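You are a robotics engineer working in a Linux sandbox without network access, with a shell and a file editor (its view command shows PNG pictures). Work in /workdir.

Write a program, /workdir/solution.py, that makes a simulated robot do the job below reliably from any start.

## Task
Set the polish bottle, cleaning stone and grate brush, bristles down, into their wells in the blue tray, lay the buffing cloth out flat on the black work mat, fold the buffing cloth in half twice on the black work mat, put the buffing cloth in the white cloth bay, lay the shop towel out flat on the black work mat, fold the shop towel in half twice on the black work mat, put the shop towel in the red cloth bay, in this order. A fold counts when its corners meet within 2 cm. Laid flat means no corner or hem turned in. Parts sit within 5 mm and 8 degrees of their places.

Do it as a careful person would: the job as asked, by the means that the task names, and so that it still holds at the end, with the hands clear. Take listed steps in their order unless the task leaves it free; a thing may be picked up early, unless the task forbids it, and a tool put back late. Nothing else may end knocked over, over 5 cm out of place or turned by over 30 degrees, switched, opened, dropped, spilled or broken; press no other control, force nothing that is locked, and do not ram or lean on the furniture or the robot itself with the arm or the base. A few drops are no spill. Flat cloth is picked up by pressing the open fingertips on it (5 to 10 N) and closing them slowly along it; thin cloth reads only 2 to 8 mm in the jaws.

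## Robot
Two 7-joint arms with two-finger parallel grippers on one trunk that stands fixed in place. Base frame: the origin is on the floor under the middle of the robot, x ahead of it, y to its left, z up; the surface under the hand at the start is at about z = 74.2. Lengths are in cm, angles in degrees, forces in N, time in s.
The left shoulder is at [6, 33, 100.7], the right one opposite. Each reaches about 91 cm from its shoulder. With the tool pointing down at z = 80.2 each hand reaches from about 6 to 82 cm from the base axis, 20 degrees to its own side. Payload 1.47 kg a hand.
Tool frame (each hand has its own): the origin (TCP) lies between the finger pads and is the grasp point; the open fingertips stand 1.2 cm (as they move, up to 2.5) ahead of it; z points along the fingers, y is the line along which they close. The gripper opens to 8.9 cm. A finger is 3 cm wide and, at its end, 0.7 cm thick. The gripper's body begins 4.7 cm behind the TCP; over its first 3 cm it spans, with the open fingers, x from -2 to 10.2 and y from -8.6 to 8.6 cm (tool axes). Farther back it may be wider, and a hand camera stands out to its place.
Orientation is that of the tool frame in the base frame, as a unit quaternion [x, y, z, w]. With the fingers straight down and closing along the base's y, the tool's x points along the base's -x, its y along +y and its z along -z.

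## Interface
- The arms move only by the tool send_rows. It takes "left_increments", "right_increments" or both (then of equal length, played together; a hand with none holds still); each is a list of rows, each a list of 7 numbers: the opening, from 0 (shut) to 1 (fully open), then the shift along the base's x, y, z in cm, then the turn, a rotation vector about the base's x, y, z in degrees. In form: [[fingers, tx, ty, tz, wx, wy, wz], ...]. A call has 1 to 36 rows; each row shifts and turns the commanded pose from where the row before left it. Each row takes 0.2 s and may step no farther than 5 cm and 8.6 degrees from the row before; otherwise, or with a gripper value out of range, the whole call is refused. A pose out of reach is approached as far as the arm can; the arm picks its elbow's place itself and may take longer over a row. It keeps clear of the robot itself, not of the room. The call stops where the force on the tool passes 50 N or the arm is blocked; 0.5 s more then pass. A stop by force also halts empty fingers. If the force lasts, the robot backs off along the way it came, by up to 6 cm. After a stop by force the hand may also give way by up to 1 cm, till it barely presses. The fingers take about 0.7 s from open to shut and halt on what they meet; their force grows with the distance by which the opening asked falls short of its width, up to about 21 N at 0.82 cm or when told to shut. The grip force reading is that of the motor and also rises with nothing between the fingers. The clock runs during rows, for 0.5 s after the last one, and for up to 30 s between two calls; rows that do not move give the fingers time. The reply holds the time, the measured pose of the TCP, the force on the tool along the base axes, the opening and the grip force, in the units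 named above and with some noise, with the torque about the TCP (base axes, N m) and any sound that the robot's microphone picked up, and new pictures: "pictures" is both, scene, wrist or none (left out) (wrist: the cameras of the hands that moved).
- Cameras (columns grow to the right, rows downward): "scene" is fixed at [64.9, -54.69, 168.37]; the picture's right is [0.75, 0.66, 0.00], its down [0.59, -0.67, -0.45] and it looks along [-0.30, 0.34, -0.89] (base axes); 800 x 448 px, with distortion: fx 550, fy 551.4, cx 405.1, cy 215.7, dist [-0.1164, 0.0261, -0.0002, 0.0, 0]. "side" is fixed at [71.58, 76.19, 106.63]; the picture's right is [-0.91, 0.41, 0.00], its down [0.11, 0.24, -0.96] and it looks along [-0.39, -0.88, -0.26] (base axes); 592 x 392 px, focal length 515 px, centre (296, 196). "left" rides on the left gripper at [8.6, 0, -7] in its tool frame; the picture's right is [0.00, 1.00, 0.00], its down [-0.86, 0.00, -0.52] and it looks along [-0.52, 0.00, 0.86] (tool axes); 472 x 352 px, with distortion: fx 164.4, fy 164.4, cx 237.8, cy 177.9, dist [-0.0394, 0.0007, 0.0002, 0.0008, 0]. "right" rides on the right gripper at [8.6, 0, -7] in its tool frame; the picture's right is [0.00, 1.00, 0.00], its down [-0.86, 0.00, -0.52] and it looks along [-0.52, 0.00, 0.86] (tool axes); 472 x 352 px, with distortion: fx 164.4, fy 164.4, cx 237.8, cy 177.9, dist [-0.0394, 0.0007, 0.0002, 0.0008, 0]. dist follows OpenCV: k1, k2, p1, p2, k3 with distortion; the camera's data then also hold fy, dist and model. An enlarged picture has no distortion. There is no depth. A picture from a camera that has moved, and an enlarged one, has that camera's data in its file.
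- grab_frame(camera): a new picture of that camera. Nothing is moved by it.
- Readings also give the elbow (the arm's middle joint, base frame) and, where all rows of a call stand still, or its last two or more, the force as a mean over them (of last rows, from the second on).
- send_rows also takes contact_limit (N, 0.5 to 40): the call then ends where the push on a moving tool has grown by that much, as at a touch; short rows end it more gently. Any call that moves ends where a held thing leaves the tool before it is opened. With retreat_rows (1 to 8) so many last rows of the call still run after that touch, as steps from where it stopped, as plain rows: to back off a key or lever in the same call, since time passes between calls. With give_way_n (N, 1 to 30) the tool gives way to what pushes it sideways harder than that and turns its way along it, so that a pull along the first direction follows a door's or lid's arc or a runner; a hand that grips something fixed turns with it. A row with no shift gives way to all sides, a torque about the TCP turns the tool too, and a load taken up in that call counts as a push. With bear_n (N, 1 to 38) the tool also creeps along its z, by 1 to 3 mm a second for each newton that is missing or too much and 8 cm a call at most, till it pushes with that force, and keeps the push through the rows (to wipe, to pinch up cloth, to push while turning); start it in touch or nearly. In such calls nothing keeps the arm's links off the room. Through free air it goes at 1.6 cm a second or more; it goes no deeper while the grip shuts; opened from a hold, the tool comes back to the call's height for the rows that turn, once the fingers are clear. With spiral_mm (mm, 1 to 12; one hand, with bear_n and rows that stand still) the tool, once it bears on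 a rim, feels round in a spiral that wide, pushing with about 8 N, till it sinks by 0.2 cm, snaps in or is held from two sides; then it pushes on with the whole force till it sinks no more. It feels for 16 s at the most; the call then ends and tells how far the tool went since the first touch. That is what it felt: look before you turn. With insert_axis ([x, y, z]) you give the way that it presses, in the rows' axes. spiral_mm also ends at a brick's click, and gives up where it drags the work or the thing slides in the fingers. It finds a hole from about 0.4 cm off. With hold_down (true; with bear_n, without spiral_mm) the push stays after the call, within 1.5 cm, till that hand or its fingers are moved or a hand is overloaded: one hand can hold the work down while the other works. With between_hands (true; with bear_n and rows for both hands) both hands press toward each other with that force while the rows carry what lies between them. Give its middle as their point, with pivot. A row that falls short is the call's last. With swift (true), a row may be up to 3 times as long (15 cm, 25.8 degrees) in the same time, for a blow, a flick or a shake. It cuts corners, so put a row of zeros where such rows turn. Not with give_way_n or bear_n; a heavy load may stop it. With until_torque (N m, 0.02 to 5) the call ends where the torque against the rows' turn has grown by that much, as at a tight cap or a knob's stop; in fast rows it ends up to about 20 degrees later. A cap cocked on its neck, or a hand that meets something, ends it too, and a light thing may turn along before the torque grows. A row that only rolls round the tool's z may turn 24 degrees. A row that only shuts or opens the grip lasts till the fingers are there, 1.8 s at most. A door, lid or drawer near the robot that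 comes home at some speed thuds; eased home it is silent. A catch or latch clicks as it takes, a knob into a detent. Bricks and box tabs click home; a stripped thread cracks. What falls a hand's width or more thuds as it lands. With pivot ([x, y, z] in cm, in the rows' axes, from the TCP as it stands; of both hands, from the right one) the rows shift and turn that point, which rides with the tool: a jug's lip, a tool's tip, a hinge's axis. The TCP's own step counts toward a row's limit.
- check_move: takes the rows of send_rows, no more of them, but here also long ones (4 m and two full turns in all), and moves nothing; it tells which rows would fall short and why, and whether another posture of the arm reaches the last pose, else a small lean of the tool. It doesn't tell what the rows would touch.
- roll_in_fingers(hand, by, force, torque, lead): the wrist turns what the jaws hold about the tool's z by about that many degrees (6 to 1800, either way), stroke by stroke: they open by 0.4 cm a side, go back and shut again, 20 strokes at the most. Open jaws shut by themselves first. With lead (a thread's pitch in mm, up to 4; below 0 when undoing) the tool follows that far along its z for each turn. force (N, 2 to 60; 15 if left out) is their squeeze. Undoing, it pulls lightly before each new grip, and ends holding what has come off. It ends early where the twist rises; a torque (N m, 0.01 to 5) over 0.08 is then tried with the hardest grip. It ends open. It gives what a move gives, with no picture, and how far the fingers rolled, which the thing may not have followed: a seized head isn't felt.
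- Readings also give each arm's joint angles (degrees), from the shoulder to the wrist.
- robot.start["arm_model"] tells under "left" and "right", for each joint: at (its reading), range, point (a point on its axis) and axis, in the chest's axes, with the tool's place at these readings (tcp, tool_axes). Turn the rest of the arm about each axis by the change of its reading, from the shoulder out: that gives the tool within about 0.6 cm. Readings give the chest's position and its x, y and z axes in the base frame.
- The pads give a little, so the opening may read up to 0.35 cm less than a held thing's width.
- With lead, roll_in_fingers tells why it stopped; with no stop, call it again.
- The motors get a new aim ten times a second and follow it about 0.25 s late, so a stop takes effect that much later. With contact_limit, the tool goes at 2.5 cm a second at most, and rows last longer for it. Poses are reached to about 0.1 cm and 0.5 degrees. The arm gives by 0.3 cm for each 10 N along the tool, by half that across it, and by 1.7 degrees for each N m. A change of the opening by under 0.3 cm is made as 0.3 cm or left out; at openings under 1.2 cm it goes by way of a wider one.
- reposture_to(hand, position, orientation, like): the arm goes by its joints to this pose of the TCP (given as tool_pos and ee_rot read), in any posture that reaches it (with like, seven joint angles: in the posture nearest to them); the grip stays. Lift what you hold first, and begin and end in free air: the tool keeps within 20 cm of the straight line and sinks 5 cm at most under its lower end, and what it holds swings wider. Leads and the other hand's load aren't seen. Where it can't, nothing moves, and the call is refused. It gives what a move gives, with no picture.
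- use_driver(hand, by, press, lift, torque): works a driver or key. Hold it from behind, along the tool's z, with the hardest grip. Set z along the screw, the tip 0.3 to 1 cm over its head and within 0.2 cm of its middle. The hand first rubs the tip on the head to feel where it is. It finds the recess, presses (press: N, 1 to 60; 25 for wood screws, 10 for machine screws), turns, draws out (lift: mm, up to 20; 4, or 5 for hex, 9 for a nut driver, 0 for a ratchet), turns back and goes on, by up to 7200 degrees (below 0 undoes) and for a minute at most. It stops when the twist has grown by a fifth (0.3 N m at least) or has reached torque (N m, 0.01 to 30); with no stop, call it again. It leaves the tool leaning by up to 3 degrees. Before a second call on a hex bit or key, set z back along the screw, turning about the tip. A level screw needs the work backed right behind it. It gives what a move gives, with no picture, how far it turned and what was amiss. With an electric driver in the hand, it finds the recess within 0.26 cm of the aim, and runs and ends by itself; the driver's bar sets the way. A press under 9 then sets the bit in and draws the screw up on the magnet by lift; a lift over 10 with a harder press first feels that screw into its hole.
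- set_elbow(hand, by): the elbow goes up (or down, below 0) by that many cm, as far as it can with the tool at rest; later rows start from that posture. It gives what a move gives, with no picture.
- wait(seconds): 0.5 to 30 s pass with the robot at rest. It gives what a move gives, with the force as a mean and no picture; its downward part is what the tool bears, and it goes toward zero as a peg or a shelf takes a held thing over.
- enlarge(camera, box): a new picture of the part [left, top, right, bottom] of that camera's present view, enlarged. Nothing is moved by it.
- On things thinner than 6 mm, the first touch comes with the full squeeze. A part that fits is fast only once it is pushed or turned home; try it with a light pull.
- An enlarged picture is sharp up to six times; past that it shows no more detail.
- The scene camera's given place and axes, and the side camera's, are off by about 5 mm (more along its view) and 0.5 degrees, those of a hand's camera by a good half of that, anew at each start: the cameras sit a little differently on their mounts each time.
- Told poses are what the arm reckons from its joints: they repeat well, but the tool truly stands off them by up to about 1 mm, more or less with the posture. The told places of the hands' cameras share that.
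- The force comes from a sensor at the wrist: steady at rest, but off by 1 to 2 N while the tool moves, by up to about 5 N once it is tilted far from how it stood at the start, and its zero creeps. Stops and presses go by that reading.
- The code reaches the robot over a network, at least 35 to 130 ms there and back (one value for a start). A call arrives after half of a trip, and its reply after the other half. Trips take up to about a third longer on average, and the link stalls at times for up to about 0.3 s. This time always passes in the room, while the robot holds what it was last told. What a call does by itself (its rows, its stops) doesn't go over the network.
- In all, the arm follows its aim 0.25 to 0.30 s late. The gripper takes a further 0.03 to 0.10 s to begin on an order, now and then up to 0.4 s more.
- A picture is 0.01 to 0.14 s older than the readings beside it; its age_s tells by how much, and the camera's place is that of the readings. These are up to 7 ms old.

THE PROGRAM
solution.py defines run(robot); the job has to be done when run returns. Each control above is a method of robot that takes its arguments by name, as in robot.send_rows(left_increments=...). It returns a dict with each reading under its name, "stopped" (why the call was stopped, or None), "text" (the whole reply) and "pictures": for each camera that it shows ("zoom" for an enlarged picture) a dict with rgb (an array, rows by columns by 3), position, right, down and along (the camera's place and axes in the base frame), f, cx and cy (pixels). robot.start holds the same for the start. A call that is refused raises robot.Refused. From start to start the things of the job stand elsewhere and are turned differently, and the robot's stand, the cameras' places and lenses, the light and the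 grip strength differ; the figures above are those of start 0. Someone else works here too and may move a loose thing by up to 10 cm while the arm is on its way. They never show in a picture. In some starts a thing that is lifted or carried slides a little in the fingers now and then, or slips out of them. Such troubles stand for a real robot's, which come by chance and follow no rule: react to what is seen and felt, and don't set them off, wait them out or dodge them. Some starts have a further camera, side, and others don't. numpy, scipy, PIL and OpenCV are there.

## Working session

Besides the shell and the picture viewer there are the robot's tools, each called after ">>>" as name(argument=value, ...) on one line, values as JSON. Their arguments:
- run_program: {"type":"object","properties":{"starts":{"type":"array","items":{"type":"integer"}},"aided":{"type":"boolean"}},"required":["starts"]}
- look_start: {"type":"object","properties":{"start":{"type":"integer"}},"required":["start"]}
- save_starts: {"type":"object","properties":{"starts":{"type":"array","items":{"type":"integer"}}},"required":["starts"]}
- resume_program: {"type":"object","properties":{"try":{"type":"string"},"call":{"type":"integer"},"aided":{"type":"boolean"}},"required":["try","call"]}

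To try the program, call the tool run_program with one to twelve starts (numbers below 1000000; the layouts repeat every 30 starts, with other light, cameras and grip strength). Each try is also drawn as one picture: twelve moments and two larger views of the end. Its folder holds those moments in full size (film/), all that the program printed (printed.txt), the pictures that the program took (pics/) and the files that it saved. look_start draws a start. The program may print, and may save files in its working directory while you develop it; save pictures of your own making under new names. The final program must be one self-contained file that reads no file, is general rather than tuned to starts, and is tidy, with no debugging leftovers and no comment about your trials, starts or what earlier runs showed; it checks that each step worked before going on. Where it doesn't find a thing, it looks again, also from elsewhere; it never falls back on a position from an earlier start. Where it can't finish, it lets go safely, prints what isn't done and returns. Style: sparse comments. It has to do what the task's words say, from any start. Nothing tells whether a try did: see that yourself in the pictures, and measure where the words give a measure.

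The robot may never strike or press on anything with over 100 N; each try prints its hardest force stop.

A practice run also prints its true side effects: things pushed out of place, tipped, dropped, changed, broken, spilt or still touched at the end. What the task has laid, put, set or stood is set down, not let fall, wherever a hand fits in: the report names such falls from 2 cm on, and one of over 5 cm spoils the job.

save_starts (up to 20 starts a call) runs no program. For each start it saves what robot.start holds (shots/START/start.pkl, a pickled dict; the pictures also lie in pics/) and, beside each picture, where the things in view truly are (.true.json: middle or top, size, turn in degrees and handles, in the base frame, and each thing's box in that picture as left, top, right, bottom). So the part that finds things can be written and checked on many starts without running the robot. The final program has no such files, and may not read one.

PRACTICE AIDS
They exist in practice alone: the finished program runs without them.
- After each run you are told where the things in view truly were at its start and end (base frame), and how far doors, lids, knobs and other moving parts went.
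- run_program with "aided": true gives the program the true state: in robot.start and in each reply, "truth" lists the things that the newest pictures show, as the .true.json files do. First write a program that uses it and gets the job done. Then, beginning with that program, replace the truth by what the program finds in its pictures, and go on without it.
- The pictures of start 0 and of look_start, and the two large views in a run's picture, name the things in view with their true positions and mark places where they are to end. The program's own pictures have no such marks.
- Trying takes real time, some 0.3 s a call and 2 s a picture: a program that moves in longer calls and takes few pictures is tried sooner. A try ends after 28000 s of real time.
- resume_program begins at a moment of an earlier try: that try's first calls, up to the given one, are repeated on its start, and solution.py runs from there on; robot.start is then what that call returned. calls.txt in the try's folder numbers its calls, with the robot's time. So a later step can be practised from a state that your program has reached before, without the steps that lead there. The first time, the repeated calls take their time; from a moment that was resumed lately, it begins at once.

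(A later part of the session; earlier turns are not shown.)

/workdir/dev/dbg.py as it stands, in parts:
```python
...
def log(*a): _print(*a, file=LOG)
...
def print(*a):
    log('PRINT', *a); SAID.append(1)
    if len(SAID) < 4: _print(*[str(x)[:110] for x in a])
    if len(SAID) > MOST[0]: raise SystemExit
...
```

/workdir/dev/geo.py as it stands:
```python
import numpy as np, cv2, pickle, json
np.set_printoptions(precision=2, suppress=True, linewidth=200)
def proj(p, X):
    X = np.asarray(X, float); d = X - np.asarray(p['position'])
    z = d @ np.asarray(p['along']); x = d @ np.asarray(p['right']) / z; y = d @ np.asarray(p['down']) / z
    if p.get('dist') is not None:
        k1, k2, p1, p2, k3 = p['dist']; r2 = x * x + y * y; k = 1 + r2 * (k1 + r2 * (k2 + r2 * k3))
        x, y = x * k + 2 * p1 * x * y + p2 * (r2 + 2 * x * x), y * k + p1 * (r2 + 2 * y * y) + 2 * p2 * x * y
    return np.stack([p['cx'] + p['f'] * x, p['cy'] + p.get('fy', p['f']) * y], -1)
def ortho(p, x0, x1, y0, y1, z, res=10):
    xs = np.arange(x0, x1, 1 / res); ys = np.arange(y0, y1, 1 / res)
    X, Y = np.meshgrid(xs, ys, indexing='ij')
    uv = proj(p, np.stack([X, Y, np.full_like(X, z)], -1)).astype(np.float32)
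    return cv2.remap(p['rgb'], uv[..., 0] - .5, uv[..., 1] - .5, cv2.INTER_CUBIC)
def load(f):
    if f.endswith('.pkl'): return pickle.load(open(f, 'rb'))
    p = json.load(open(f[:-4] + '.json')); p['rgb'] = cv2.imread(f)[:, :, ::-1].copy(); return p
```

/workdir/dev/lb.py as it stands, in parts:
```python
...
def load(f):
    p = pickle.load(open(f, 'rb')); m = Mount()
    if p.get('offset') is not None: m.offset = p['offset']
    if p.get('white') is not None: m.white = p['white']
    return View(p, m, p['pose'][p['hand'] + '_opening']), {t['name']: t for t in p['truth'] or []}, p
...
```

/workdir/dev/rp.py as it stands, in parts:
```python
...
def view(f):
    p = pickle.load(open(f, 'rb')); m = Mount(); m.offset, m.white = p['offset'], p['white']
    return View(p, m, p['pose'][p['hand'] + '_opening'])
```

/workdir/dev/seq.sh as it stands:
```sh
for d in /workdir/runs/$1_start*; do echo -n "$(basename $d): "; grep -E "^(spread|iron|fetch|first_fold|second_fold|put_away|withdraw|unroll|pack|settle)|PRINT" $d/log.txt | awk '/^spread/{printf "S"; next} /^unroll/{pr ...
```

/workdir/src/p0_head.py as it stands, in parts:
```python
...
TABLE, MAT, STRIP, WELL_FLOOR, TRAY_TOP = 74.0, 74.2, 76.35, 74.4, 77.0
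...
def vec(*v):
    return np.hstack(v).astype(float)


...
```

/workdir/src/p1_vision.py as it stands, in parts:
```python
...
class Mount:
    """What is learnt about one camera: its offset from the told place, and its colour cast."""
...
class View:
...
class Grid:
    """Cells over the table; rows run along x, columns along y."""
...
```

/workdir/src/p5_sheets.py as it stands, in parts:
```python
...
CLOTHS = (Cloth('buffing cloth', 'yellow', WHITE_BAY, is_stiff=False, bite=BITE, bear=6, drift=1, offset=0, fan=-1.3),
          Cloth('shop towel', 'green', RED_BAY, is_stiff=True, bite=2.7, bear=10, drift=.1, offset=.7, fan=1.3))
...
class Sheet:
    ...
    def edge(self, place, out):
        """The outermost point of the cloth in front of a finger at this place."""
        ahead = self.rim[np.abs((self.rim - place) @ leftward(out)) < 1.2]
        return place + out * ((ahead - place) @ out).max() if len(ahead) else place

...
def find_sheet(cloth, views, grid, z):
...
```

```bash
cd /workdir; for s in 11 15 10; do grep -v "^STATE" runs/117_start$s/log.txt | awk '/RESULT green flat/{f=1} f; /RESULT green fold1/{getline; print; exit}' | grep -v "look\|true \[\|repo" | sed 's/ ey [^]]*\]//g' | cut -c1-200; echo; done
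```

```text
RESULT green flat #276 open 1.0 top 75.6 [[38.9,15.3,74.3],[38.8,-12.2,74.7],[66.8,-12.9,74.3],[67.0,15.1,74.3]]
RESULT   seen area 757 sides [28.4 28.2 28.4 27.9] gaps [0.1 0.4 0.4 0.2] corners [[38.5,-12.4],[66.9,-13.2],[67.4,15.0],[39.0,15.5]]
first_fold ([area 757 corners [[38.5, -12.4], [66.9, -13.2], [67.4, 15.0], [39.0, 15.5]] sides [28.37 28.16 28.43 27.92] gaps [0.15 0.39 0.41 0.22]])
crimp ([area 757 corners [[38.5, -12.4], [66.9, -13.2], [67.4, 15.0], [39.0, 15.5]] sides [28.37 28.16 28.43 27.92] gaps [0.15 0.39 0.41 0.22]])
   #277 t491.0 send  r [ 40.31 -10.42  81.78] F[-0.2, 0.0, 0.2] op 0.0 gf 22.6 
pinch ({right:[[ 40.19 -12.48] yaw -1]})
   #278 t492.0 send  r [ 40.21 -12.43  77.43] F[-0.1, -0.1, -0.4] op 3.0 gf 0.1 
   #279 t493.2 send  r [ 40.11 -12.32  76.9 ] F[-0.3, -0.3, -0.1] op 3.0 gf 0.0 
   #280 t496.8 send {'bear_n': 6} r [ 40.33 -11.21  76.81] F[0.5, -0.8, 4.3] op 0.7 gf 0.2 
   #281 t497.8 send  r [ 40.21 -11.21  76.86] F[0.8, -1.4, 2.2] op 0.67 gf 0.2 
   #282 t499.2 send  r [ 40.15 -11.13  76.84] F[0.6, 1.1, 1.9] op 0.15 gf 22.0 
   #283 t500.6 send  r [ 40.16 -11.66  83.98] F[-0.9, 0.1, -0.8] op 1.78 gf 0.1 
aim ([area 757 corners [[38.5, -12.4], [66.9, -13.2], [67.4, 15.0], [39.0, 15.5]] sides [28.37 28.16 28.43 27.92] gaps [0.15 0.39 0.41 0.22]] )
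   #284 t503.6 send  l [66.01 13.25 86.02] F[0.2, -0.5, 0.2] op 0.0 gf 23.0 r [ 65.66 -11.31  85.94] F[-0.7, -0.1, -0.6] op 1.78 gf 0.0 
 -> aim {right:[[ 66.28 -11.72] yaw -92] left:[[67.05 13.14] yaw 268]}
pinch ({right:[[ 66.28 -11.72] yaw -92] left:[[67.05 13.14] yaw 268]})
   #287 t505.8 send  l [66.05 13.27 77.35] F[0.1, -0.5, -0.2] op 4.59 gf 0.1 r [ 65.42 -11.67  77.48] F[-0.6, -0.1, -0.4] op 4.55 gf 0.1 
   #288 t507.8 send  l [66.08 13.13 76.8 ] F[0.5, -0.4, 0.1] op 4.59 gf 0.0 r [ 65.25 -11.78  76.74] F[0.2, 1.0, 0.9] op 4.55 gf 0.1 
   #289 t510.8 send {'bear_n': 6} l [64.32 13.15 76.81] F[1.1, -0.2, 4.2] op 0.63 gf 0.0 r [ 63.49 -11.7   76.87] F[0.3, -0.1, 4.7] op 0.48 gf 2.2 
   #290 t511.8 send  l [64.27 13.16 76.81] F[1.3, -0.1, 2.2] op 0.59 gf 0.1 r [ 63.45 -11.73  76.84] F[0.5, 0.3, 2.2] op 0.44 gf 0.7 
   #291 t512.8 send  l [64.2  13.14 76.79] F[1.2, -0.1, 2.6] op 0.22 gf 27.7 r [ 63.37 -11.74  76.86] F[1.2, 0.0, 2.2] op 0.22 gf 28.0 
   #292 t514.6 send  l [62.67 13.24 79.71] F[-0.1, -0.4, -0.5] op 0.22 gf 27.5 r [ 61.94 -11.67  79.85] F[-0.5, -0.2, -0.5] op 0.22 gf 28.1 
tighten (1.50)
   #293 t516.2 send {'contact_limit': 2} l [62.68 13.37 79.74] F[-0.1, -1.9, 0.0] op 0.22 gf 27.6 r [ 61.93 -11.84  79.85] F[-0.5, 1.1, -0.2] op 0.22 gf 28.5 5 (left hand): the force on the tool chang
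   #294 t518.0 send  l [62.68 13.35 79.74] F[0.1, -1.3, 0.0] op 0.22 gf 28.5 r [ 61.81 -11.8   79.71] F[-0.5, 0.5, -0.3] op 0.22 gf 28.1 
 -> tighten 12.58
   #295 t521.8 send  l [41.3  14.75 78.33] F[0.0, -1.5, -0.1] op 0.22 gf 28.2 r [ 41.43 -10.43  78.33] F[-0.2, 1.4, -0.6] op 0.22 gf 27.3 
   #296 t525.6 send  l [37.51 14.81 81.95] F[0.2, -0.4, 0.0] op 2.44 gf 0.1 r [ 37.62 -10.36  81.98] F[-0.2, 0.0, -0.3] op 2.44 gf 0.1 
inspect ()
   #297 t527.2 send  l [46.06 14.13 94.01] F[0.1, 0.2, 0.5] op 2.44 gf 0.1 r [46.05 -9.98 93.96] F[-0.4, 0.0, -0.1] op 2.44 gf 0.1 
 -> inspect [area 378 corners [[38.8, -12.1], [52.8, -13.1], [52.8, 15.3], [39.0, 15.7]] sides [14.   28.41 13.8  27.75] gaps [0.2  0.4  0.52 0.22]]
RESULT green fold1 #299 [1.4,0.4,1.4] [0.3,-0.4,0.8] max 2.0
RESULT   seen area 378 sides [14.  28.4 13.8 27.7] gaps [0.2 0.4 0.5 0.2] corners [[38.8,-12.1],[52.8,-13.1],[52.8,15.3],[39.0,15.7]]

RESULT green flat #257 open 1.0 top 75.6 [[32.3,15.4,74.3],[32.8,-12.1,74.7],[60.9,-12.2,74.3],[60.3,15.6,74.3]]
RESULT   seen area 755 sides [28.5 28.  28.2 27.8] gaps [0.1 0.4 0.4 0.2] corners [[32.4,-12.5],[60.9,-12.4],[60.5,15.6],[32.3,15.3]]
first_fold ([area 755 corners [[32.4, -12.5], [60.9, -12.4], [60.5, 15.6], [32.3, 15.3]] sides [28.47 28.05 28.22 27.76] gaps [0.15 0.39 0.44 0.21]])
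crimp ([area 755 corners [[32.4, -12.5], [60.9, -12.4], [60.5, 15.6], [32.3, 15.3]] sides [28.47 28.05 28.22 27.76] gaps [0.15 0.39 0.44 0.21]])
   #258 t445.1 send  r [ 34.03 -10.52  81.8 ] F[0.4, 0.6, 0.3] op 0.0 gf 22.7 
pinch ({right:[[ 34.14 -12.45] yaw 1]})
   #259 t446.1 send  r [ 34.22 -12.36  77.47] F[-0.3, 0.6, 0.4] op 3.01 gf 0.1 
   #260 t447.3 send  r [ 34.12 -12.28  76.9 ] F[0.1, 0.1, 0.1] op 3.01 gf 0.0 
   #261 t450.9 send {'bear_n': 6} r [ 34.21 -11.16  76.72] F[-0.5, -0.4, 4.5] op 0.72 gf 0.0 
   #262 t451.9 send  r [ 34.13 -11.18  76.81] F[0.1, -0.3, 0.8] op 0.72 gf 0.0 
   #263 t453.0 send  r [ 34.14 -11.18  76.81] F[0.3, 0.4, 0.3] op 0.16 gf 19.8 
   #264 t454.4 send  r [ 34.09 -11.63  83.97] F[0.0, 0.3, 0.0] op 1.76 gf 0.0 
aim ([area 755 corners [[32.4, -12.5], [60.9, -12.4], [60.5, 15.6], [32.3, 15.3]] sides [28.47 28.05 28.22 27.76] gaps [0.15 0.39 0.44 0.21]] )
   #265 t457.6 send  l [59.11 13.91 86.03] F[-0.3, 0.1, 0.2] op 0.0 gf 22.9 r [ 59.65 -10.64  86.  ] F[-0.1, 0.8, -0.2] op 1.76 gf 0.0 
 -> aim {right:[[ 60.06 -11.11] yaw -91] left:[[60.21 13.72] yaw 269]}
pinch ({right:[[ 60.06 -11.11] yaw -91] left:[[60.21 13.72] yaw 269]})
   #268 t459.1 send  l [59.24 13.73 77.4 ] F[-0.2, 0.0, 0.4] op 4.64 gf 0.1 r [ 59.11 -11.18  77.33] F[0.2, 0.4, 0.2] op 4.61 gf 0.0 
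   #269 t460.4 send  l [59.22 13.71 76.68] F[0.0, -0.3, 0.8] op 4.64 gf 0.1 r [ 59.1  -11.09  76.72] F[0.2, 0.4, 0.0] op 4.61 gf 0.0 
   #270 t463.4 send {'bear_n': 6} l [57.61 13.72 76.81] F[1.9, -0.6, 3.6] op 0.51 gf 1.8 r [ 57.38 -11.01  76.77] F[0.3, 0.3, 4.3] op 0.56 gf 1.3 
   #271 t464.4 send  l [57.43 13.72 76.82] F[1.5, -0.3, 2.3] op 0.51 gf 2.5 r [ 57.28 -11.02  76.78] F[1.3, 0.9, 2.2] op 0.51 gf 0.2 
   #272 t465.5 send  l [57.43 13.71 76.81] F[0.9, -0.3, 2.7] op 0.24 gf 28.3 r [ 57.18 -11.05  76.78] F[1.0, 0.8, 2.4] op 0.24 gf 27.8 
   #273 t466.5 send  l [55.83 13.69 79.72] F[-0.5, -0.3, -0.2] op 0.24 gf 28.3 r [ 55.71 -11.11  79.63] F[0.0, 0.6, -0.4] op 0.24 gf 27.4 
tighten (1.50)
   #274 t467.9 send {'contact_limit': 2} l [55.84 13.78 79.76] F[0.0, -1.6, 0.3] op 0.24 gf 27.7 r [ 55.67 -11.29  79.67] F[0.0, 2.1, 0.0] op 0.24 gf 27.8 4 (right hand): the force on the tool changed
   #275 t468.9 send  l [55.84 13.76 79.75] F[0.0, -1.2, 0.3] op 0.24 gf 28.4 r [ 55.67 -11.28  79.66] F[0.1, 1.6, -0.1] op 0.24 gf 27.6 
 -> tighten 12.52
   #276 t472.8 send  l [34.62 14.41 78.28] F[0.1, -0.2, 0.2] op 0.24 gf 28.1 r [ 35.4  -10.59  78.28] F[-0.1, 1.2, 0.4] op 0.24 gf 28.1 
   #277 t476.6 send  l [30.73 14.45 81.99] F[-0.3, -0.6, 0.1] op 2.43 gf 0.1 r [ 31.6  -10.61  82.02] F[0.3, 0.4, -0.1] op 2.4 gf 0.1 
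inspect ()
   #278 t479.0 send  l [40.   13.78 94.02] F[-0.5, -0.1, 0.3] op 2.43 gf 0.0 r [ 39.98 -10.06  93.94] F[0.1, 0.4, -0.3] op 2.4 gf 0.3 
 -> inspect [area 368 corners [[32.3, -12.1], [46.7, -12.9], [44.8, 15.3], [32.3, 15.6]] sides [14.46 28.33 12.52 27.68] gaps [0.2  0.56 0.73 0.49]]
RESULT green fold1 #280 [1.3,0.1,1.4] [2.0,-0.1,1.6] max 2.6
RESULT   seen area 368 sides [14.5 28.3 12.5 27.7] gaps [0.2 0.6 0.7 0.5] corners [[32.3,-12.1],[46.7,-12.9],[44.8,15.3],[32.3,15.6]]

RESULT green flat #260 open 1.0 top 74.8 [[35.0,15.3,74.3],[35.1,-12.7,74.6],[63.3,-12.5,74.3],[62.9,15.1,74.3]]
RESULT   seen area 767 sides [28.5 27.7 28.5 28.2] gaps [0.2 0.4 0.5 0.2] corners [[34.8,-12.9],[63.3,-12.9],[63.4,14.8],[34.9,15.3]]
first_fold ([area 767 corners [[34.8, -12.9], [63.3, -12.9], [63.4, 14.8], [34.9, 15.3]] sides [28.52 27.74 28.47 28.23] gaps [0.22 0.43 0.51 0.23]])
crimp ([area 767 corners [[34.8, -12.9], [63.3, -12.9], [63.4, 14.8], [34.9, 15.3]] sides [28.52 27.74 28.47 28.23] gaps [0.22 0.43 0.51 0.23]])
   #261 t471.6 send  r [ 36.41 -10.94  81.89] F[0.8, 0.1, -0.3] op 0.0 gf 23.1 
pinch ({right:[[ 36.47 -12.94] yaw 0]})
   #262 t472.8 send  r [ 36.48 -12.76  77.45] F[-0.1, -0.2, 0.0] op 2.99 gf 0.1 
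   #263 t474.1 send  r [ 36.45 -12.87  76.91] F[0.3, -0.3, 0.1] op 2.99 gf 0.0 
   #264 t477.7 send {'bear_n': 6} r [ 36.53 -11.68  76.78] F[0.4, 2.1, 3.2] op 0.4 gf 3.4 
   #265 t479.3 send  r [ 36.48 -11.74  76.84] F[0.3, -0.7, 0.8] op 0.73 gf 0.1 
   #266 t480.4 send  r [ 36.49 -11.73  76.84] F[0.4, 0.0, 0.2] op 0.15 gf 21.9 
   #267 t481.8 send  r [ 36.4  -12.18  83.92] F[0.1, -0.6, -0.4] op 1.8 gf 0.0 
aim ([area 767 corners [[34.8, -12.9], [63.3, -12.9], [63.4, 14.8], [34.9, 15.3]] sides [28.52 27.74 28.47 28.23] gaps [0.22 0.43 0.51 0.23]] )
   #268 t484.9 send  l [61.86 13.1  86.09] F[-0.6, 0.3, -0.2] op 0.0 gf 22.6 r [ 62.08 -11.3   86.08] F[0.4, -0.3, -0.1] op 1.8 gf 0.1 
 -> aim {right:[[ 62.39 -11.57] yaw -91] left:[[62.69 13.08] yaw 269]}
pinch ({right:[[ 62.39 -11.57] yaw -91] left:[[62.69 13.08] yaw 269]})
   #271 t486.5 send  l [61.69 13.05 77.23] F[-0.5, -0.3, -0.2] op 4.55 gf 0.1 r [ 61.45 -11.54  77.22] F[0.3, -0.1, -0.3] op 4.55 gf 0.1 
   #272 t487.8 send  l [61.81 13.09 76.83] F[-0.4, 0.2, -0.4] op 4.55 gf 0.1 r [ 61.43 -11.5   76.8 ] F[0.3, 0.1, 0.0] op 4.55 gf 0.0 
   #273 t490.8 send {'bear_n': 6} l [60.08 13.09 76.81] F[1.2, -0.1, 3.7] op 0.44 gf 2.7 r [ 59.71 -11.47  76.81] F[0.9, 0.8, 3.7] op 0.48 gf 1.0 
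   #274 t491.8 send  l [59.97 13.13 76.81] F[1.4, -0.4, 2.1] op 0.44 gf 2.3 r [ 59.61 -11.49  76.8 ] F[1.3, 0.8, 2.0] op 0.48 gf 0.9 
   #275 t492.9 send  l [59.87 13.16 76.76] F[1.5, -0.5, 2.6] op 0.24 gf 28.0 r [ 59.61 -11.57  76.78] F[1.3, 1.1, 2.5] op 0.24 gf 27.8 
   #276 t493.9 send  l [58.32 13.15 79.63] F[-0.2, -0.3, -0.1] op 0.24 gf 27.8 r [ 58.03 -11.63  79.66] F[0.2, -0.2, 0.1] op 0.24 gf 27.7 
tighten (1.50)
   #277 t495.4 send {'contact_limit': 2} l [58.3  13.27 79.66] F[0.1, -1.3, -0.1] op 0.24 gf 27.6 r [ 58.04 -11.7   79.7 ] F[0.4, 1.1, 0.0] op 0.24 gf 27.8 4 (right hand): the force on the tool change
   #278 t496.4 send  l [58.31 13.28 79.66] F[-0.1, -1.5, -0.1] op 0.24 gf 28.5 r [ 58.04 -11.67  79.7 ] F[0.4, 1.0, 0.2] op 0.24 gf 28.0 
 -> tighten 12.48
   #279 t500.2 send  l [37.41 14.27 78.27] F[0.0, -1.7, -0.2] op 0.24 gf 27.1 r [ 37.61 -10.64  78.32] F[-0.2, 1.5, 0.2] op 0.24 gf 28.1 
   #280 t504.1 send  l [33.59 14.34 81.98] F[0.0, 0.0, -0.1] op 2.44 gf 0.0 r [ 33.77 -10.62  81.97] F[0.4, 0.0, -0.1] op 2.44 gf 0.1 
inspect ()
   #281 t505.7 send  l [42.18 13.87 94.08] F[-0.1, 0.0, -0.4] op 2.44 gf 0.0 r [ 42.15 -10.26  94.01] F[0.4, -0.3, 0.3] op 2.44 gf 0.0 
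 -> inspect [area 384 corners [[34.3, -12.8], [48.9, -13.5], [48.9, 14.7], [34.8, 15.8]] sides [14.62 28.22 14.12 28.59] gaps [0.44 0.49 0.49 0.62]]
RESULT green fold1 #283 [-0.5,0.5,1.2] [0.9,0.8,1.2] max 1.7
RESULT   seen area 384 sides [14.6 28.2 14.1 28.6] gaps [0.4 0.5 0.5 0.6] corners [[34.3,-12.8],[48.9,-13.5],[48.9,14.7],[34.8,15.8]]
```

```bash
cd /workdir; for r in 116 117; do for d in runs/${r}_*; do grep "RESULT green flat\|RESULT green fold1" $d/log.txt | head -2 | awk -v d=$d '{ if ($3=="flat") printf "%s top %s #%s ", d, $8, $4; else print $5, $6, $8 }'; done; done; ls runs/117_start15 | head -30; cat dev/pk.py; ls runs/117_start15/pics | sed -n '60,90p'
```

```text
runs/116_start0 top 74.8 ##278 [-0.3,0.0,1.2] [0.4,0.3,1.2] 1.3
runs/116_start1 top 74.8 ##227 [0.5,-0.6,1.2] [0.0,-0.1,1.2] 1.4
runs/116_start10 top 75.2 ##296 [0.0,-0.1,1.1] [-0.2,-0.1,1.1] 1.1
runs/116_start11 top 74.8 ##278 [0.0,-0.2,1.2] [0.3,0.3,1.1] 1.2
runs/116_start14 top 74.8 ##279 [0.3,-0.6,1.1] [-0.1,-0.2,1.2] 1.3
runs/116_start15 top 75.2 ##273 [0.2,-0.8,1.1] [-0.3,-0.2,1.2] 1.4
runs/116_start2 top 74.9 ##265 [0.1,-0.6,1.2] [0.1,-0.2,1.1] 1.3
runs/116_start3 top 74.9 ##312 [0.0,-0.2,1.3] [0.0,0.0,1.1] 1.3
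runs/116_start7 top 75.4 ##255 [-0.2,-0.1,1.2] [0.2,0.3,1.1] 1.2
runs/116_start8 top 75.1 ##248 runs/116_start8 top 75.0 ##264 runs/116_start9 top 75.8 ##349 [-0.5,0.0,1.5] [0.1,0.2,1.1] 1.6
runs/117_start0 top 74.8 ##434 [-0.7,0.8,0.9] [1.3,1.0,1.1] 2.0
runs/117_start1 top 74.7 ##251 [-0.4,0.2,1.3] [0.2,0.5,1.1] 1.4
runs/117_start10 top 74.8 ##260 [-0.5,0.5,1.2] [0.9,0.8,1.2] 1.7
runs/117_start11 top 75.6 ##276 [1.4,0.4,1.4] [0.3,-0.4,0.8] 2.0
runs/117_start14 top 75.3 ##252 [0.0,0.1,1.1] [0.4,0.4,1.1] 1.2
runs/117_start15 top 75.6 ##257 [1.3,0.1,1.4] [2.0,-0.1,1.6] 2.6
runs/117_start2 top 74.8 ##261 [-0.3,0.2,1.2] [0.6,0.7,1.1] 1.4
runs/117_start3 top 74.8 ##277 [-0.3,0.3,1.1] [0.5,0.6,1.0] 1.3
runs/117_start4 top 75.0 ##309 [0.2,0.5,1.3] [0.7,0.5,1.2] 1.5
runs/117_start7 top 74.8 ##238 [-0.7,0.7,1.2] [0.8,1.0,1.2] 1.8
runs/117_start8 top 75.2 ##275 [0.0,0.2,1.3] [0.2,0.4,1.1] 1.3
runs/117_start9 top 75.7 ##294 [-0.8,1.0,1.0] [0.5,1.2,1.1] 1.7
calls.txt
film
film.png
log.txt
pics
printed.txt
solution.py
v003.pkl
v005.pkl
v007.pkl
v009.pkl
v011.pkl
v013.pkl
v015.pkl
v017.pkl
v029.pkl
v031.pkl
v033.pkl
v035.pkl
v051.pkl
v053.pkl
v055.pkl
v057.pkl
v069.pkl
v071.pkl
v074.pkl
v076.pkl
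v078.pkl
v081.pkl
v082.pkl
import sys; sys.path.insert(0,'/workdir/dev')
from geo import *
# usage: pk.py cols width files...
cols, w = int(sys.argv[1]), int(sys.argv[2]); ims = []
for f in sys.argv[3:]:
    im = load(f)['rgb'][:, :, ::-1]; im = cv2.resize(im, (w, int(im.shape[0] * w / im.shape[1])), interpolation=cv2.INTER_CUBIC if w > im.shape[1] else cv2.INTER_AREA)
    cv2.putText(im, '/'.join(f.split('/')[-2:])[4:-4], (4, 14), 0, .5, (0, 255, 255), 1); ims.append(im)
h = max(i.shape[0] for i in ims); ims = [np.vstack([i, np.zeros((h - i.shape[0], w, 3), np.uint8)]) for i in ims]
ims += [np.zeros((h, w, 3), np.uint8)] * (-len(ims) % cols)
cv2.imwrite('/workdir/view/m.png', np.vstack([np.hstack(ims[i:i + cols]) for i in range(0, len(ims), cols)]))
134_left.png
135_right.json
135_right.png
142_right.json
142_right.png
143_left.json
143_left.png
157_left.json
157_left.png
158_right.json
158_right.png
160_right.json
160_right.png
167_zoom.json
167_zoom.png
170_left.json
170_left.png
178_right.json
178_right.png
185_left.json
185_left.png
186_right.json
186_right.png
189_right.json
189_right.png
190_zoom.json
190_zoom.png
192_right.json
192_right.png
194_right.json
194_right.png
```

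```bash
cd /workdir; d=runs/117_start15; e=runs/117_start11; f=runs/117_start10; python3 dev/pk.py 4 472 $d/v255.pkl $d/v256.pkl $d/v278.pkl $d/v279.pkl $e/v274.pkl $e/v275.pkl $e/v297.pkl $e/v298.pkl $f/v258.pkl $f/v259.pkl $f/v281.pkl $f/v282.pkl 2>&1 | tail -1; ls $d | grep "v2[5-8]" | tr '\n' ' '
```

```text
FileNotFoundError: [Errno 2] No such file or directory: 'runs/117_start15/v255.pkl'
v256.pkl v257.pkl v266.pkl v267.pkl v279.pkl v280.pkl v282.pkl v288.pkl 
```

```bash
cd /workdir; d=runs/117_start15; e=runs/117_start11; f=runs/117_start10; python3 dev/pk.py 4 472 $d/v256.pkl $d/v257.pkl $d/v279.pkl $d/v280.pkl $e/v275.pkl $e/v276.pkl $e/v298.pkl $e/v299.pkl $f/v259.pkl $f/v260.pkl $f/v282.pkl $f/v283.pkl 2>&1 | tail -1
```

```text
(no output)
```

View /workdir/view/m.png

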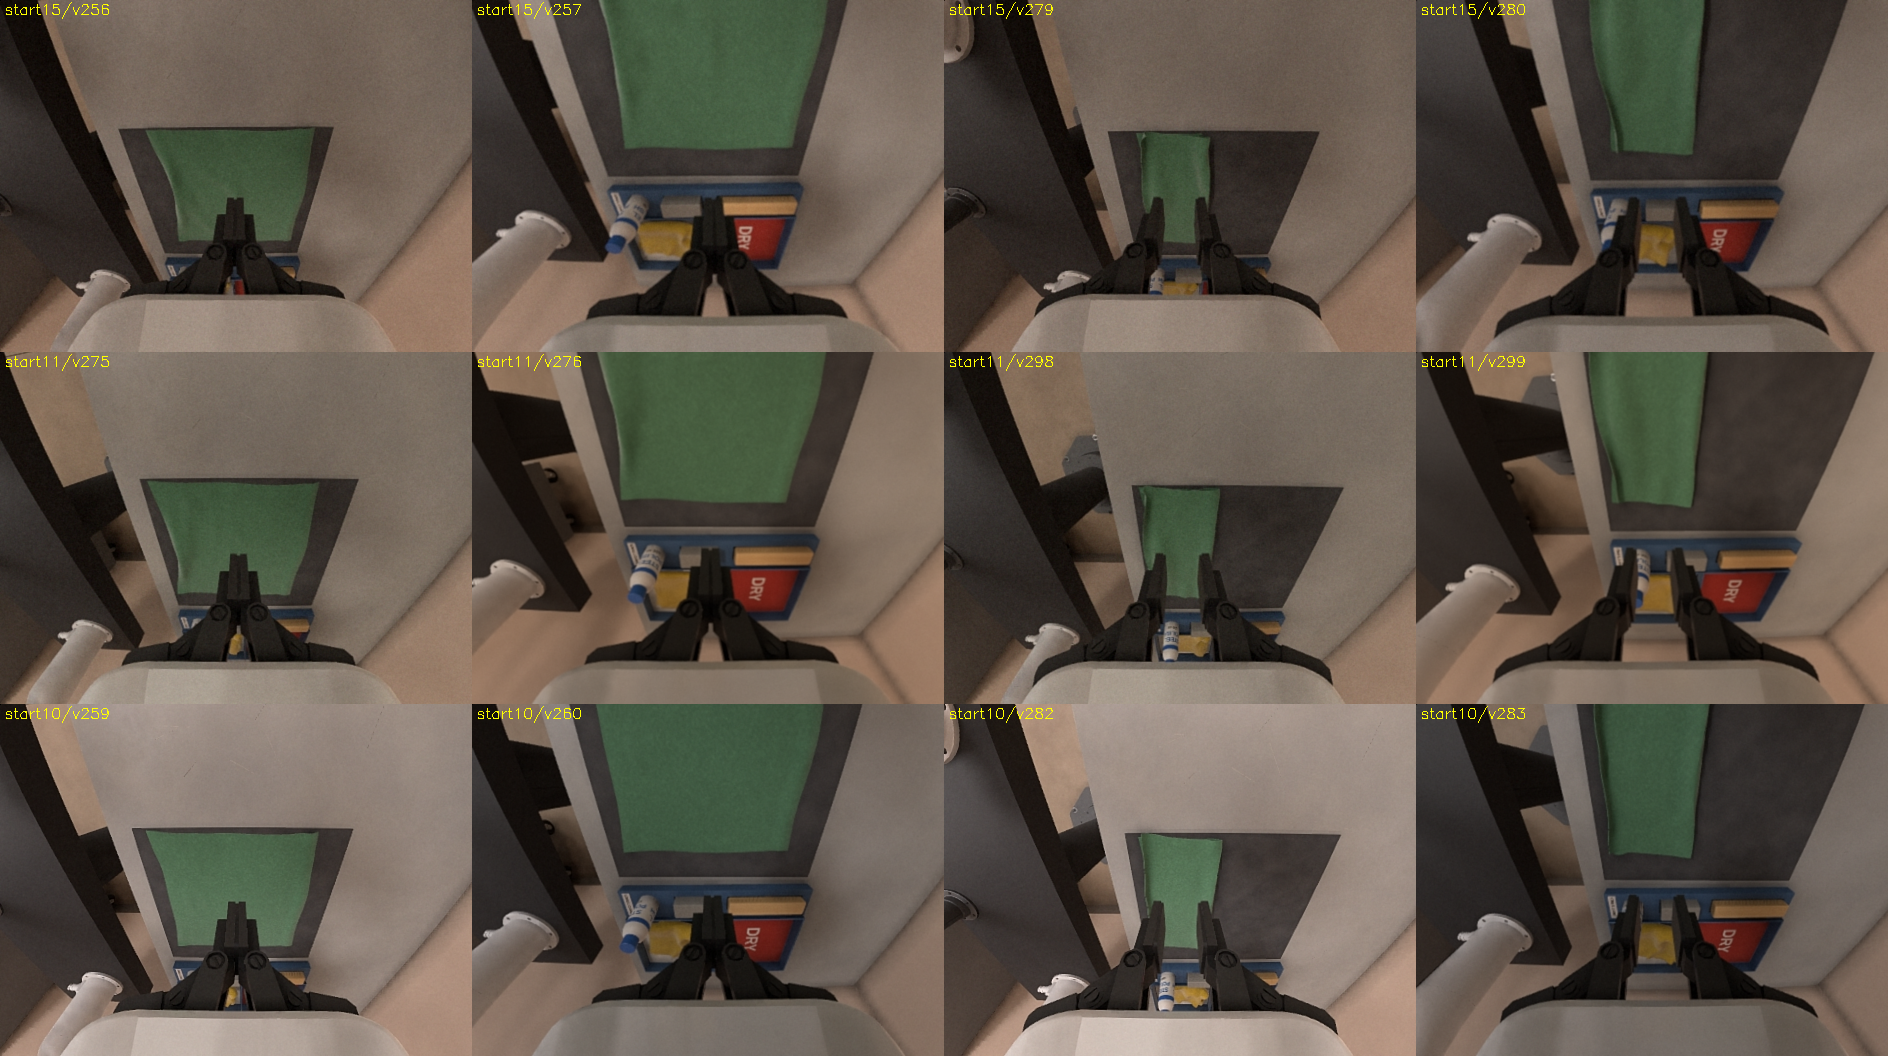

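```bash
cd /workdir; cat dev/rp.py; cat > /tmp/bow.py <<'E'
import sys, glob, re, pickle, ast
sys.argv = sys.argv[:1]
exec(''.join(open(f).read() for f in sorted(glob.glob('/workdir/src/p[0-6]*.py'))))
for d in sorted(glob.glob('/workdir/runs/11[67]_*')):
    L = open(d + '/log.txt').read().split('\n')
    for i, l in enumerate(L):
        w = l.split()
        if l.startswith('RESULT') and len(w) > 3 and w[2] == 'flat':
            n = int(w[3][1:]); S = eval(next(x for x in L[i:] if x.startswith('STATE')).split(' ', 2)[2]); views = []
            for k, h in ((n - 1, 'left'), (n, 'right')):
                p = pickle.load(open(f'{d}/v{k:03d}.pkl', 'rb')); m = Mount(); m.offset, m.white = vec(S['mounts'][h][0]), np.float32(S['mounts'][h][1])
                views.append(View(p, m, p['pose'][h + '_opening']))
            c = np.array(ast.literal_eval(w[8]))[:, :2].mean(0); cloth = CLOTHS[w[1] == 'green']
            s = find_sheet(cloth, views, Grid(c - 22, c + 22, .15), MAT + .1)
            out = s.outs[3]; bows = []
            for t in (.15, .3, .5, .7, .85):
                p = s.corners[0] + t * (s.corners[3] - s.corners[0]); bows.append((p - s.edge(p, out)) @ out)
            f1 = next((x.split()[4:] for x in L[i:] if x.startswith('RESULT') and ' fold1 ' in x), '')
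            print(w[1].ljust(6), 'top', w[7], d[-11:], np.round(bows, 1), *f1)
E
python3 /tmp/bow.py | sort
```

```text
import sys, pickle, glob
exec(''.join(open(f).read() for f in sorted(glob.glob('/workdir/src/p[0-8]*.py'))))
np.set_printoptions(precision=2, suppress=True, linewidth=200)
def view(f):
    p = pickle.load(open(f, 'rb')); m = Mount(); m.offset, m.white = p['offset'], p['white']
    return View(p, m, p['pose'][p['hand'] + '_opening'])
green  top 74.7 /117_start1 [0.6 1.  1.  1.  0.5] [-0.4,0.2,1.3] [0.2,0.5,1.1] max 1.4
green  top 74.8 /116_start0 [0.6 1.  1.  1.  0.4] [-0.3,0.0,1.2] [0.4,0.3,1.2] max 1.3
green  top 74.8 /116_start1 [0.4 0.9 0.9 1.  0.3] [0.5,-0.6,1.2] [0.0,-0.1,1.2] max 1.4
green  top 74.8 /117_start0 [0.4 1.  1.  1.  0.4] [-0.7,0.8,0.9] [1.3,1.0,1.1] max 2.0
green  top 74.8 /117_start2 [0.4 1.1 1.  1.  0.3] [-0.3,0.2,1.2] [0.6,0.7,1.1] max 1.4
green  top 74.8 /117_start3 [0.4 0.9 0.9 0.9 0.4] [-0.3,0.3,1.1] [0.5,0.6,1.0] max 1.3
green  top 74.8 /117_start7 [0.6 1.1 1.  0.9 0.3] [-0.7,0.7,1.2] [0.8,1.0,1.2] max 1.8
green  top 74.8 116_start11 [0.4 0.9 0.8 0.9 0.3] [0.0,-0.2,1.2] [0.3,0.3,1.1] max 1.2
green  top 74.8 116_start14 [0.4 1.  1.  1.1 0.4] [0.3,-0.6,1.1] [-0.1,-0.2,1.2] max 1.3
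green  top 74.8 117_start10 [0.3 0.9 1.  1.  0.3] [-0.5,0.5,1.2] [0.9,0.8,1.2] max 1.7
green  top 74.9 /116_start2 [0.4 1.  1.  1.  0.4] [0.1,-0.6,1.2] [0.1,-0.2,1.1] max 1.3
green  top 74.9 /116_start3 [0.4 1.  1.  1.1 0.5] [0.0,-0.2,1.3] [0.0,0.0,1.1] max 1.3
green  top 75.0 /116_start8 [0.1 0.8 1.  0.9 0.4] [-0.3,0.0,1.2] [0.1,0.3,1.1] max 1.2
green  top 75.0 /117_start4 [0.3 0.8 0.7 0.9 0.4] [0.2,0.5,1.3] [0.7,0.5,1.2] max 1.5
green  top 75.1 /116_start8 [0.5 1.1 1.2 1.  0.4] [-0.3,0.0,1.2] [0.1,0.3,1.1] max 1.2
green  top 75.2 /117_start8 [0.5 1.  0.9 0.9 0.3] [0.0,0.2,1.3] [0.2,0.4,1.1] max 1.3
green  top 75.2 116_start10 [0.1 0.5 0.7 0.8 0.3] [0.0,-0.1,1.1] [-0.2,-0.1,1.1] max 1.1
green  top 75.2 116_start15 [0.4 0.8 1.  1.7 0.5] [0.2,-0.8,1.1] [-0.3,-0.2,1.2] max 1.4
green  top 75.3 117_start14 [0.4 0.9 0.8 0.9 0.4] [0.0,0.1,1.1] [0.4,0.4,1.1] max 1.2
green  top 75.4 /116_start7 [0.5 0.9 1.  0.9 0.4] [-0.2,-0.1,1.2] [0.2,0.3,1.1] max 1.2
green  top 75.6 117_start11 [0.6 1.8 2.  1.3 0.3] [1.4,0.4,1.4] [0.3,-0.4,0.8] max 2.0
green  top 75.6 117_start15 [0.5 1.2 1.9 1.6 0.4] [1.3,0.1,1.4] [2.0,-0.1,1.6] max 2.6
green  top 75.7 /117_start9 [0.5 0.7 0.7 0.8 0.3] [-0.8,1.0,1.0] [0.5,1.2,1.1] max 1.7
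green  top 75.8 /116_start9 [0.4 0.8 0.7 0.9 0.3] [-0.5,0.0,1.5] [0.1,0.2,1.1] max 1.6
yellow top 74.7 /116_start0 [0.3 0.9 0.8 0.9 0.3] [-0.1,0.1,1.2] [0.5,-0.2,1.1] max 1.2
yellow top 74.7 /116_start1 [0.4 0.8 0.9 1.  0.3] [-0.3,0.2,1.2] [0.4,-0.2,1.2] max 1.3
yellow top 74.7 /116_start3 [0.4 0.9 0.8 1.  0.5] [-0.3,0.4,1.2] [0.4,-0.1,1.2] max 1.3
yellow top 74.7 /116_start8 [0.3 0.9 1.  1.1 0.5] [-0.3,0.4,1.2] [0.8,-0.1,1.2] max 1.4
yellow top 74.7 /117_start0 [0.3 0.9 0.8 0.9 0.3] [-0.2,0.4,1.2] [0.6,0.0,1.1] max 1.3
yellow top 74.7 /117_start1 [0.4 0.9 1.  0.9 0.3] [-0.2,0.3,1.2] [0.5,-0.1,1.2] max 1.3
yellow top 74.7 /117_start2 [0.5 0.9 0.9 1.2 0.5] [-0.1,0.4,1.2] [0.2,-0.2,1.1] max 1.3
yellow top 74.7 /117_start3 [0.4 0.9 1.  1.1 0.5] [-0.2,0.4,1.2] [-0.1,0.0,1.1] max 1.3
yellow top 74.7 /117_start4 [0.5 0.9 1.  1.2 0.4] [0.1,0.2,1.4] [0.5,-0.3,1.2] max 1.4
yellow top 74.7 /117_start7 [0.5 0.8 1.  1.  0.4] [-0.2,0.1,1.2] [0.6,-0.2,1.0] max 1.2
yellow top 74.7 116_start10 [0.5 0.9 1.  1.  0.3] [-0.2,0.3,1.2] [0.3,-0.1,1.2] max 1.3
yellow top 74.7 116_start14 [0.4 0.9 1.  1.3 0.5] [-0.4,0.3,1.2] [0.8,0.0,1.1] max 1.4
yellow top 74.7 117_start14 [0.4 0.8 0.9 1.1 0.5] [-0.3,0.4,1.2] [0.2,-0.2,1.2] max 1.3
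yellow top 74.8 /116_start7 [0.4 0.9 1.  0.9 0.5] [-0.4,0.5,1.2] [0.9,0.0,1.2] max 1.5
yellow top 74.8 /117_start8 [0.3 0.8 0.9 1.  0.5] [-0.1,0.2,1.2] [0.5,-0.2,1.2] max 1.3
yellow top 74.8 /117_start9 [0.4 0.9 0.8 1.1 0.5] [-0.2,0.4,1.2] [0.5,-0.1,1.2] max 1.3
yellow top 74.8 117_start10 [0.3 0.9 1.  1.  0.3] [-0.2,0.4,1.2] [0.3,-0.1,1.2] max 1.3
yellow top 74.8 117_start11 [0.4 0.8 0.9 1.2 0.5] [-0.1,0.4,1.2] [0.4,-0.2,1.1] max 1.3
yellow top 74.8 117_start15 [0.4 0.8 0.7 1.  0.3] [-0.3,0.2,1.2] [0.3,-0.2,1.2] max 1.3
yellow top 74.9 /116_start2 [0.6 0.9 1.  1.2 0.6] [-0.5,0.4,1.2] [0.6,0.1,1.2] max 1.4
yellow top 74.9 116_start11 [0.4 0.9 1.  1.1 0.6] [-0.4,0.4,1.2] [0.7,0.0,0.9] max 1.3
yellow top 74.9 116_start15 [0.4 0.9 0.8 1.1 0.5] [-0.1,0.3,1.2] [0.2,-0.2,1.2] max 1.2
yellow top 75.0 /116_start9 [0.3 0.9 0.8 1.1 0.5] [-0.4,0.2,1.2] [0.6,-0.2,1.1] max 1.3
yellow top 75.2 /116_start4 [0.3 0.8 0.9 1.1 0.5] [-0.2,0.6,1.5] [0.1,0.1,1.1] max 1.6
```

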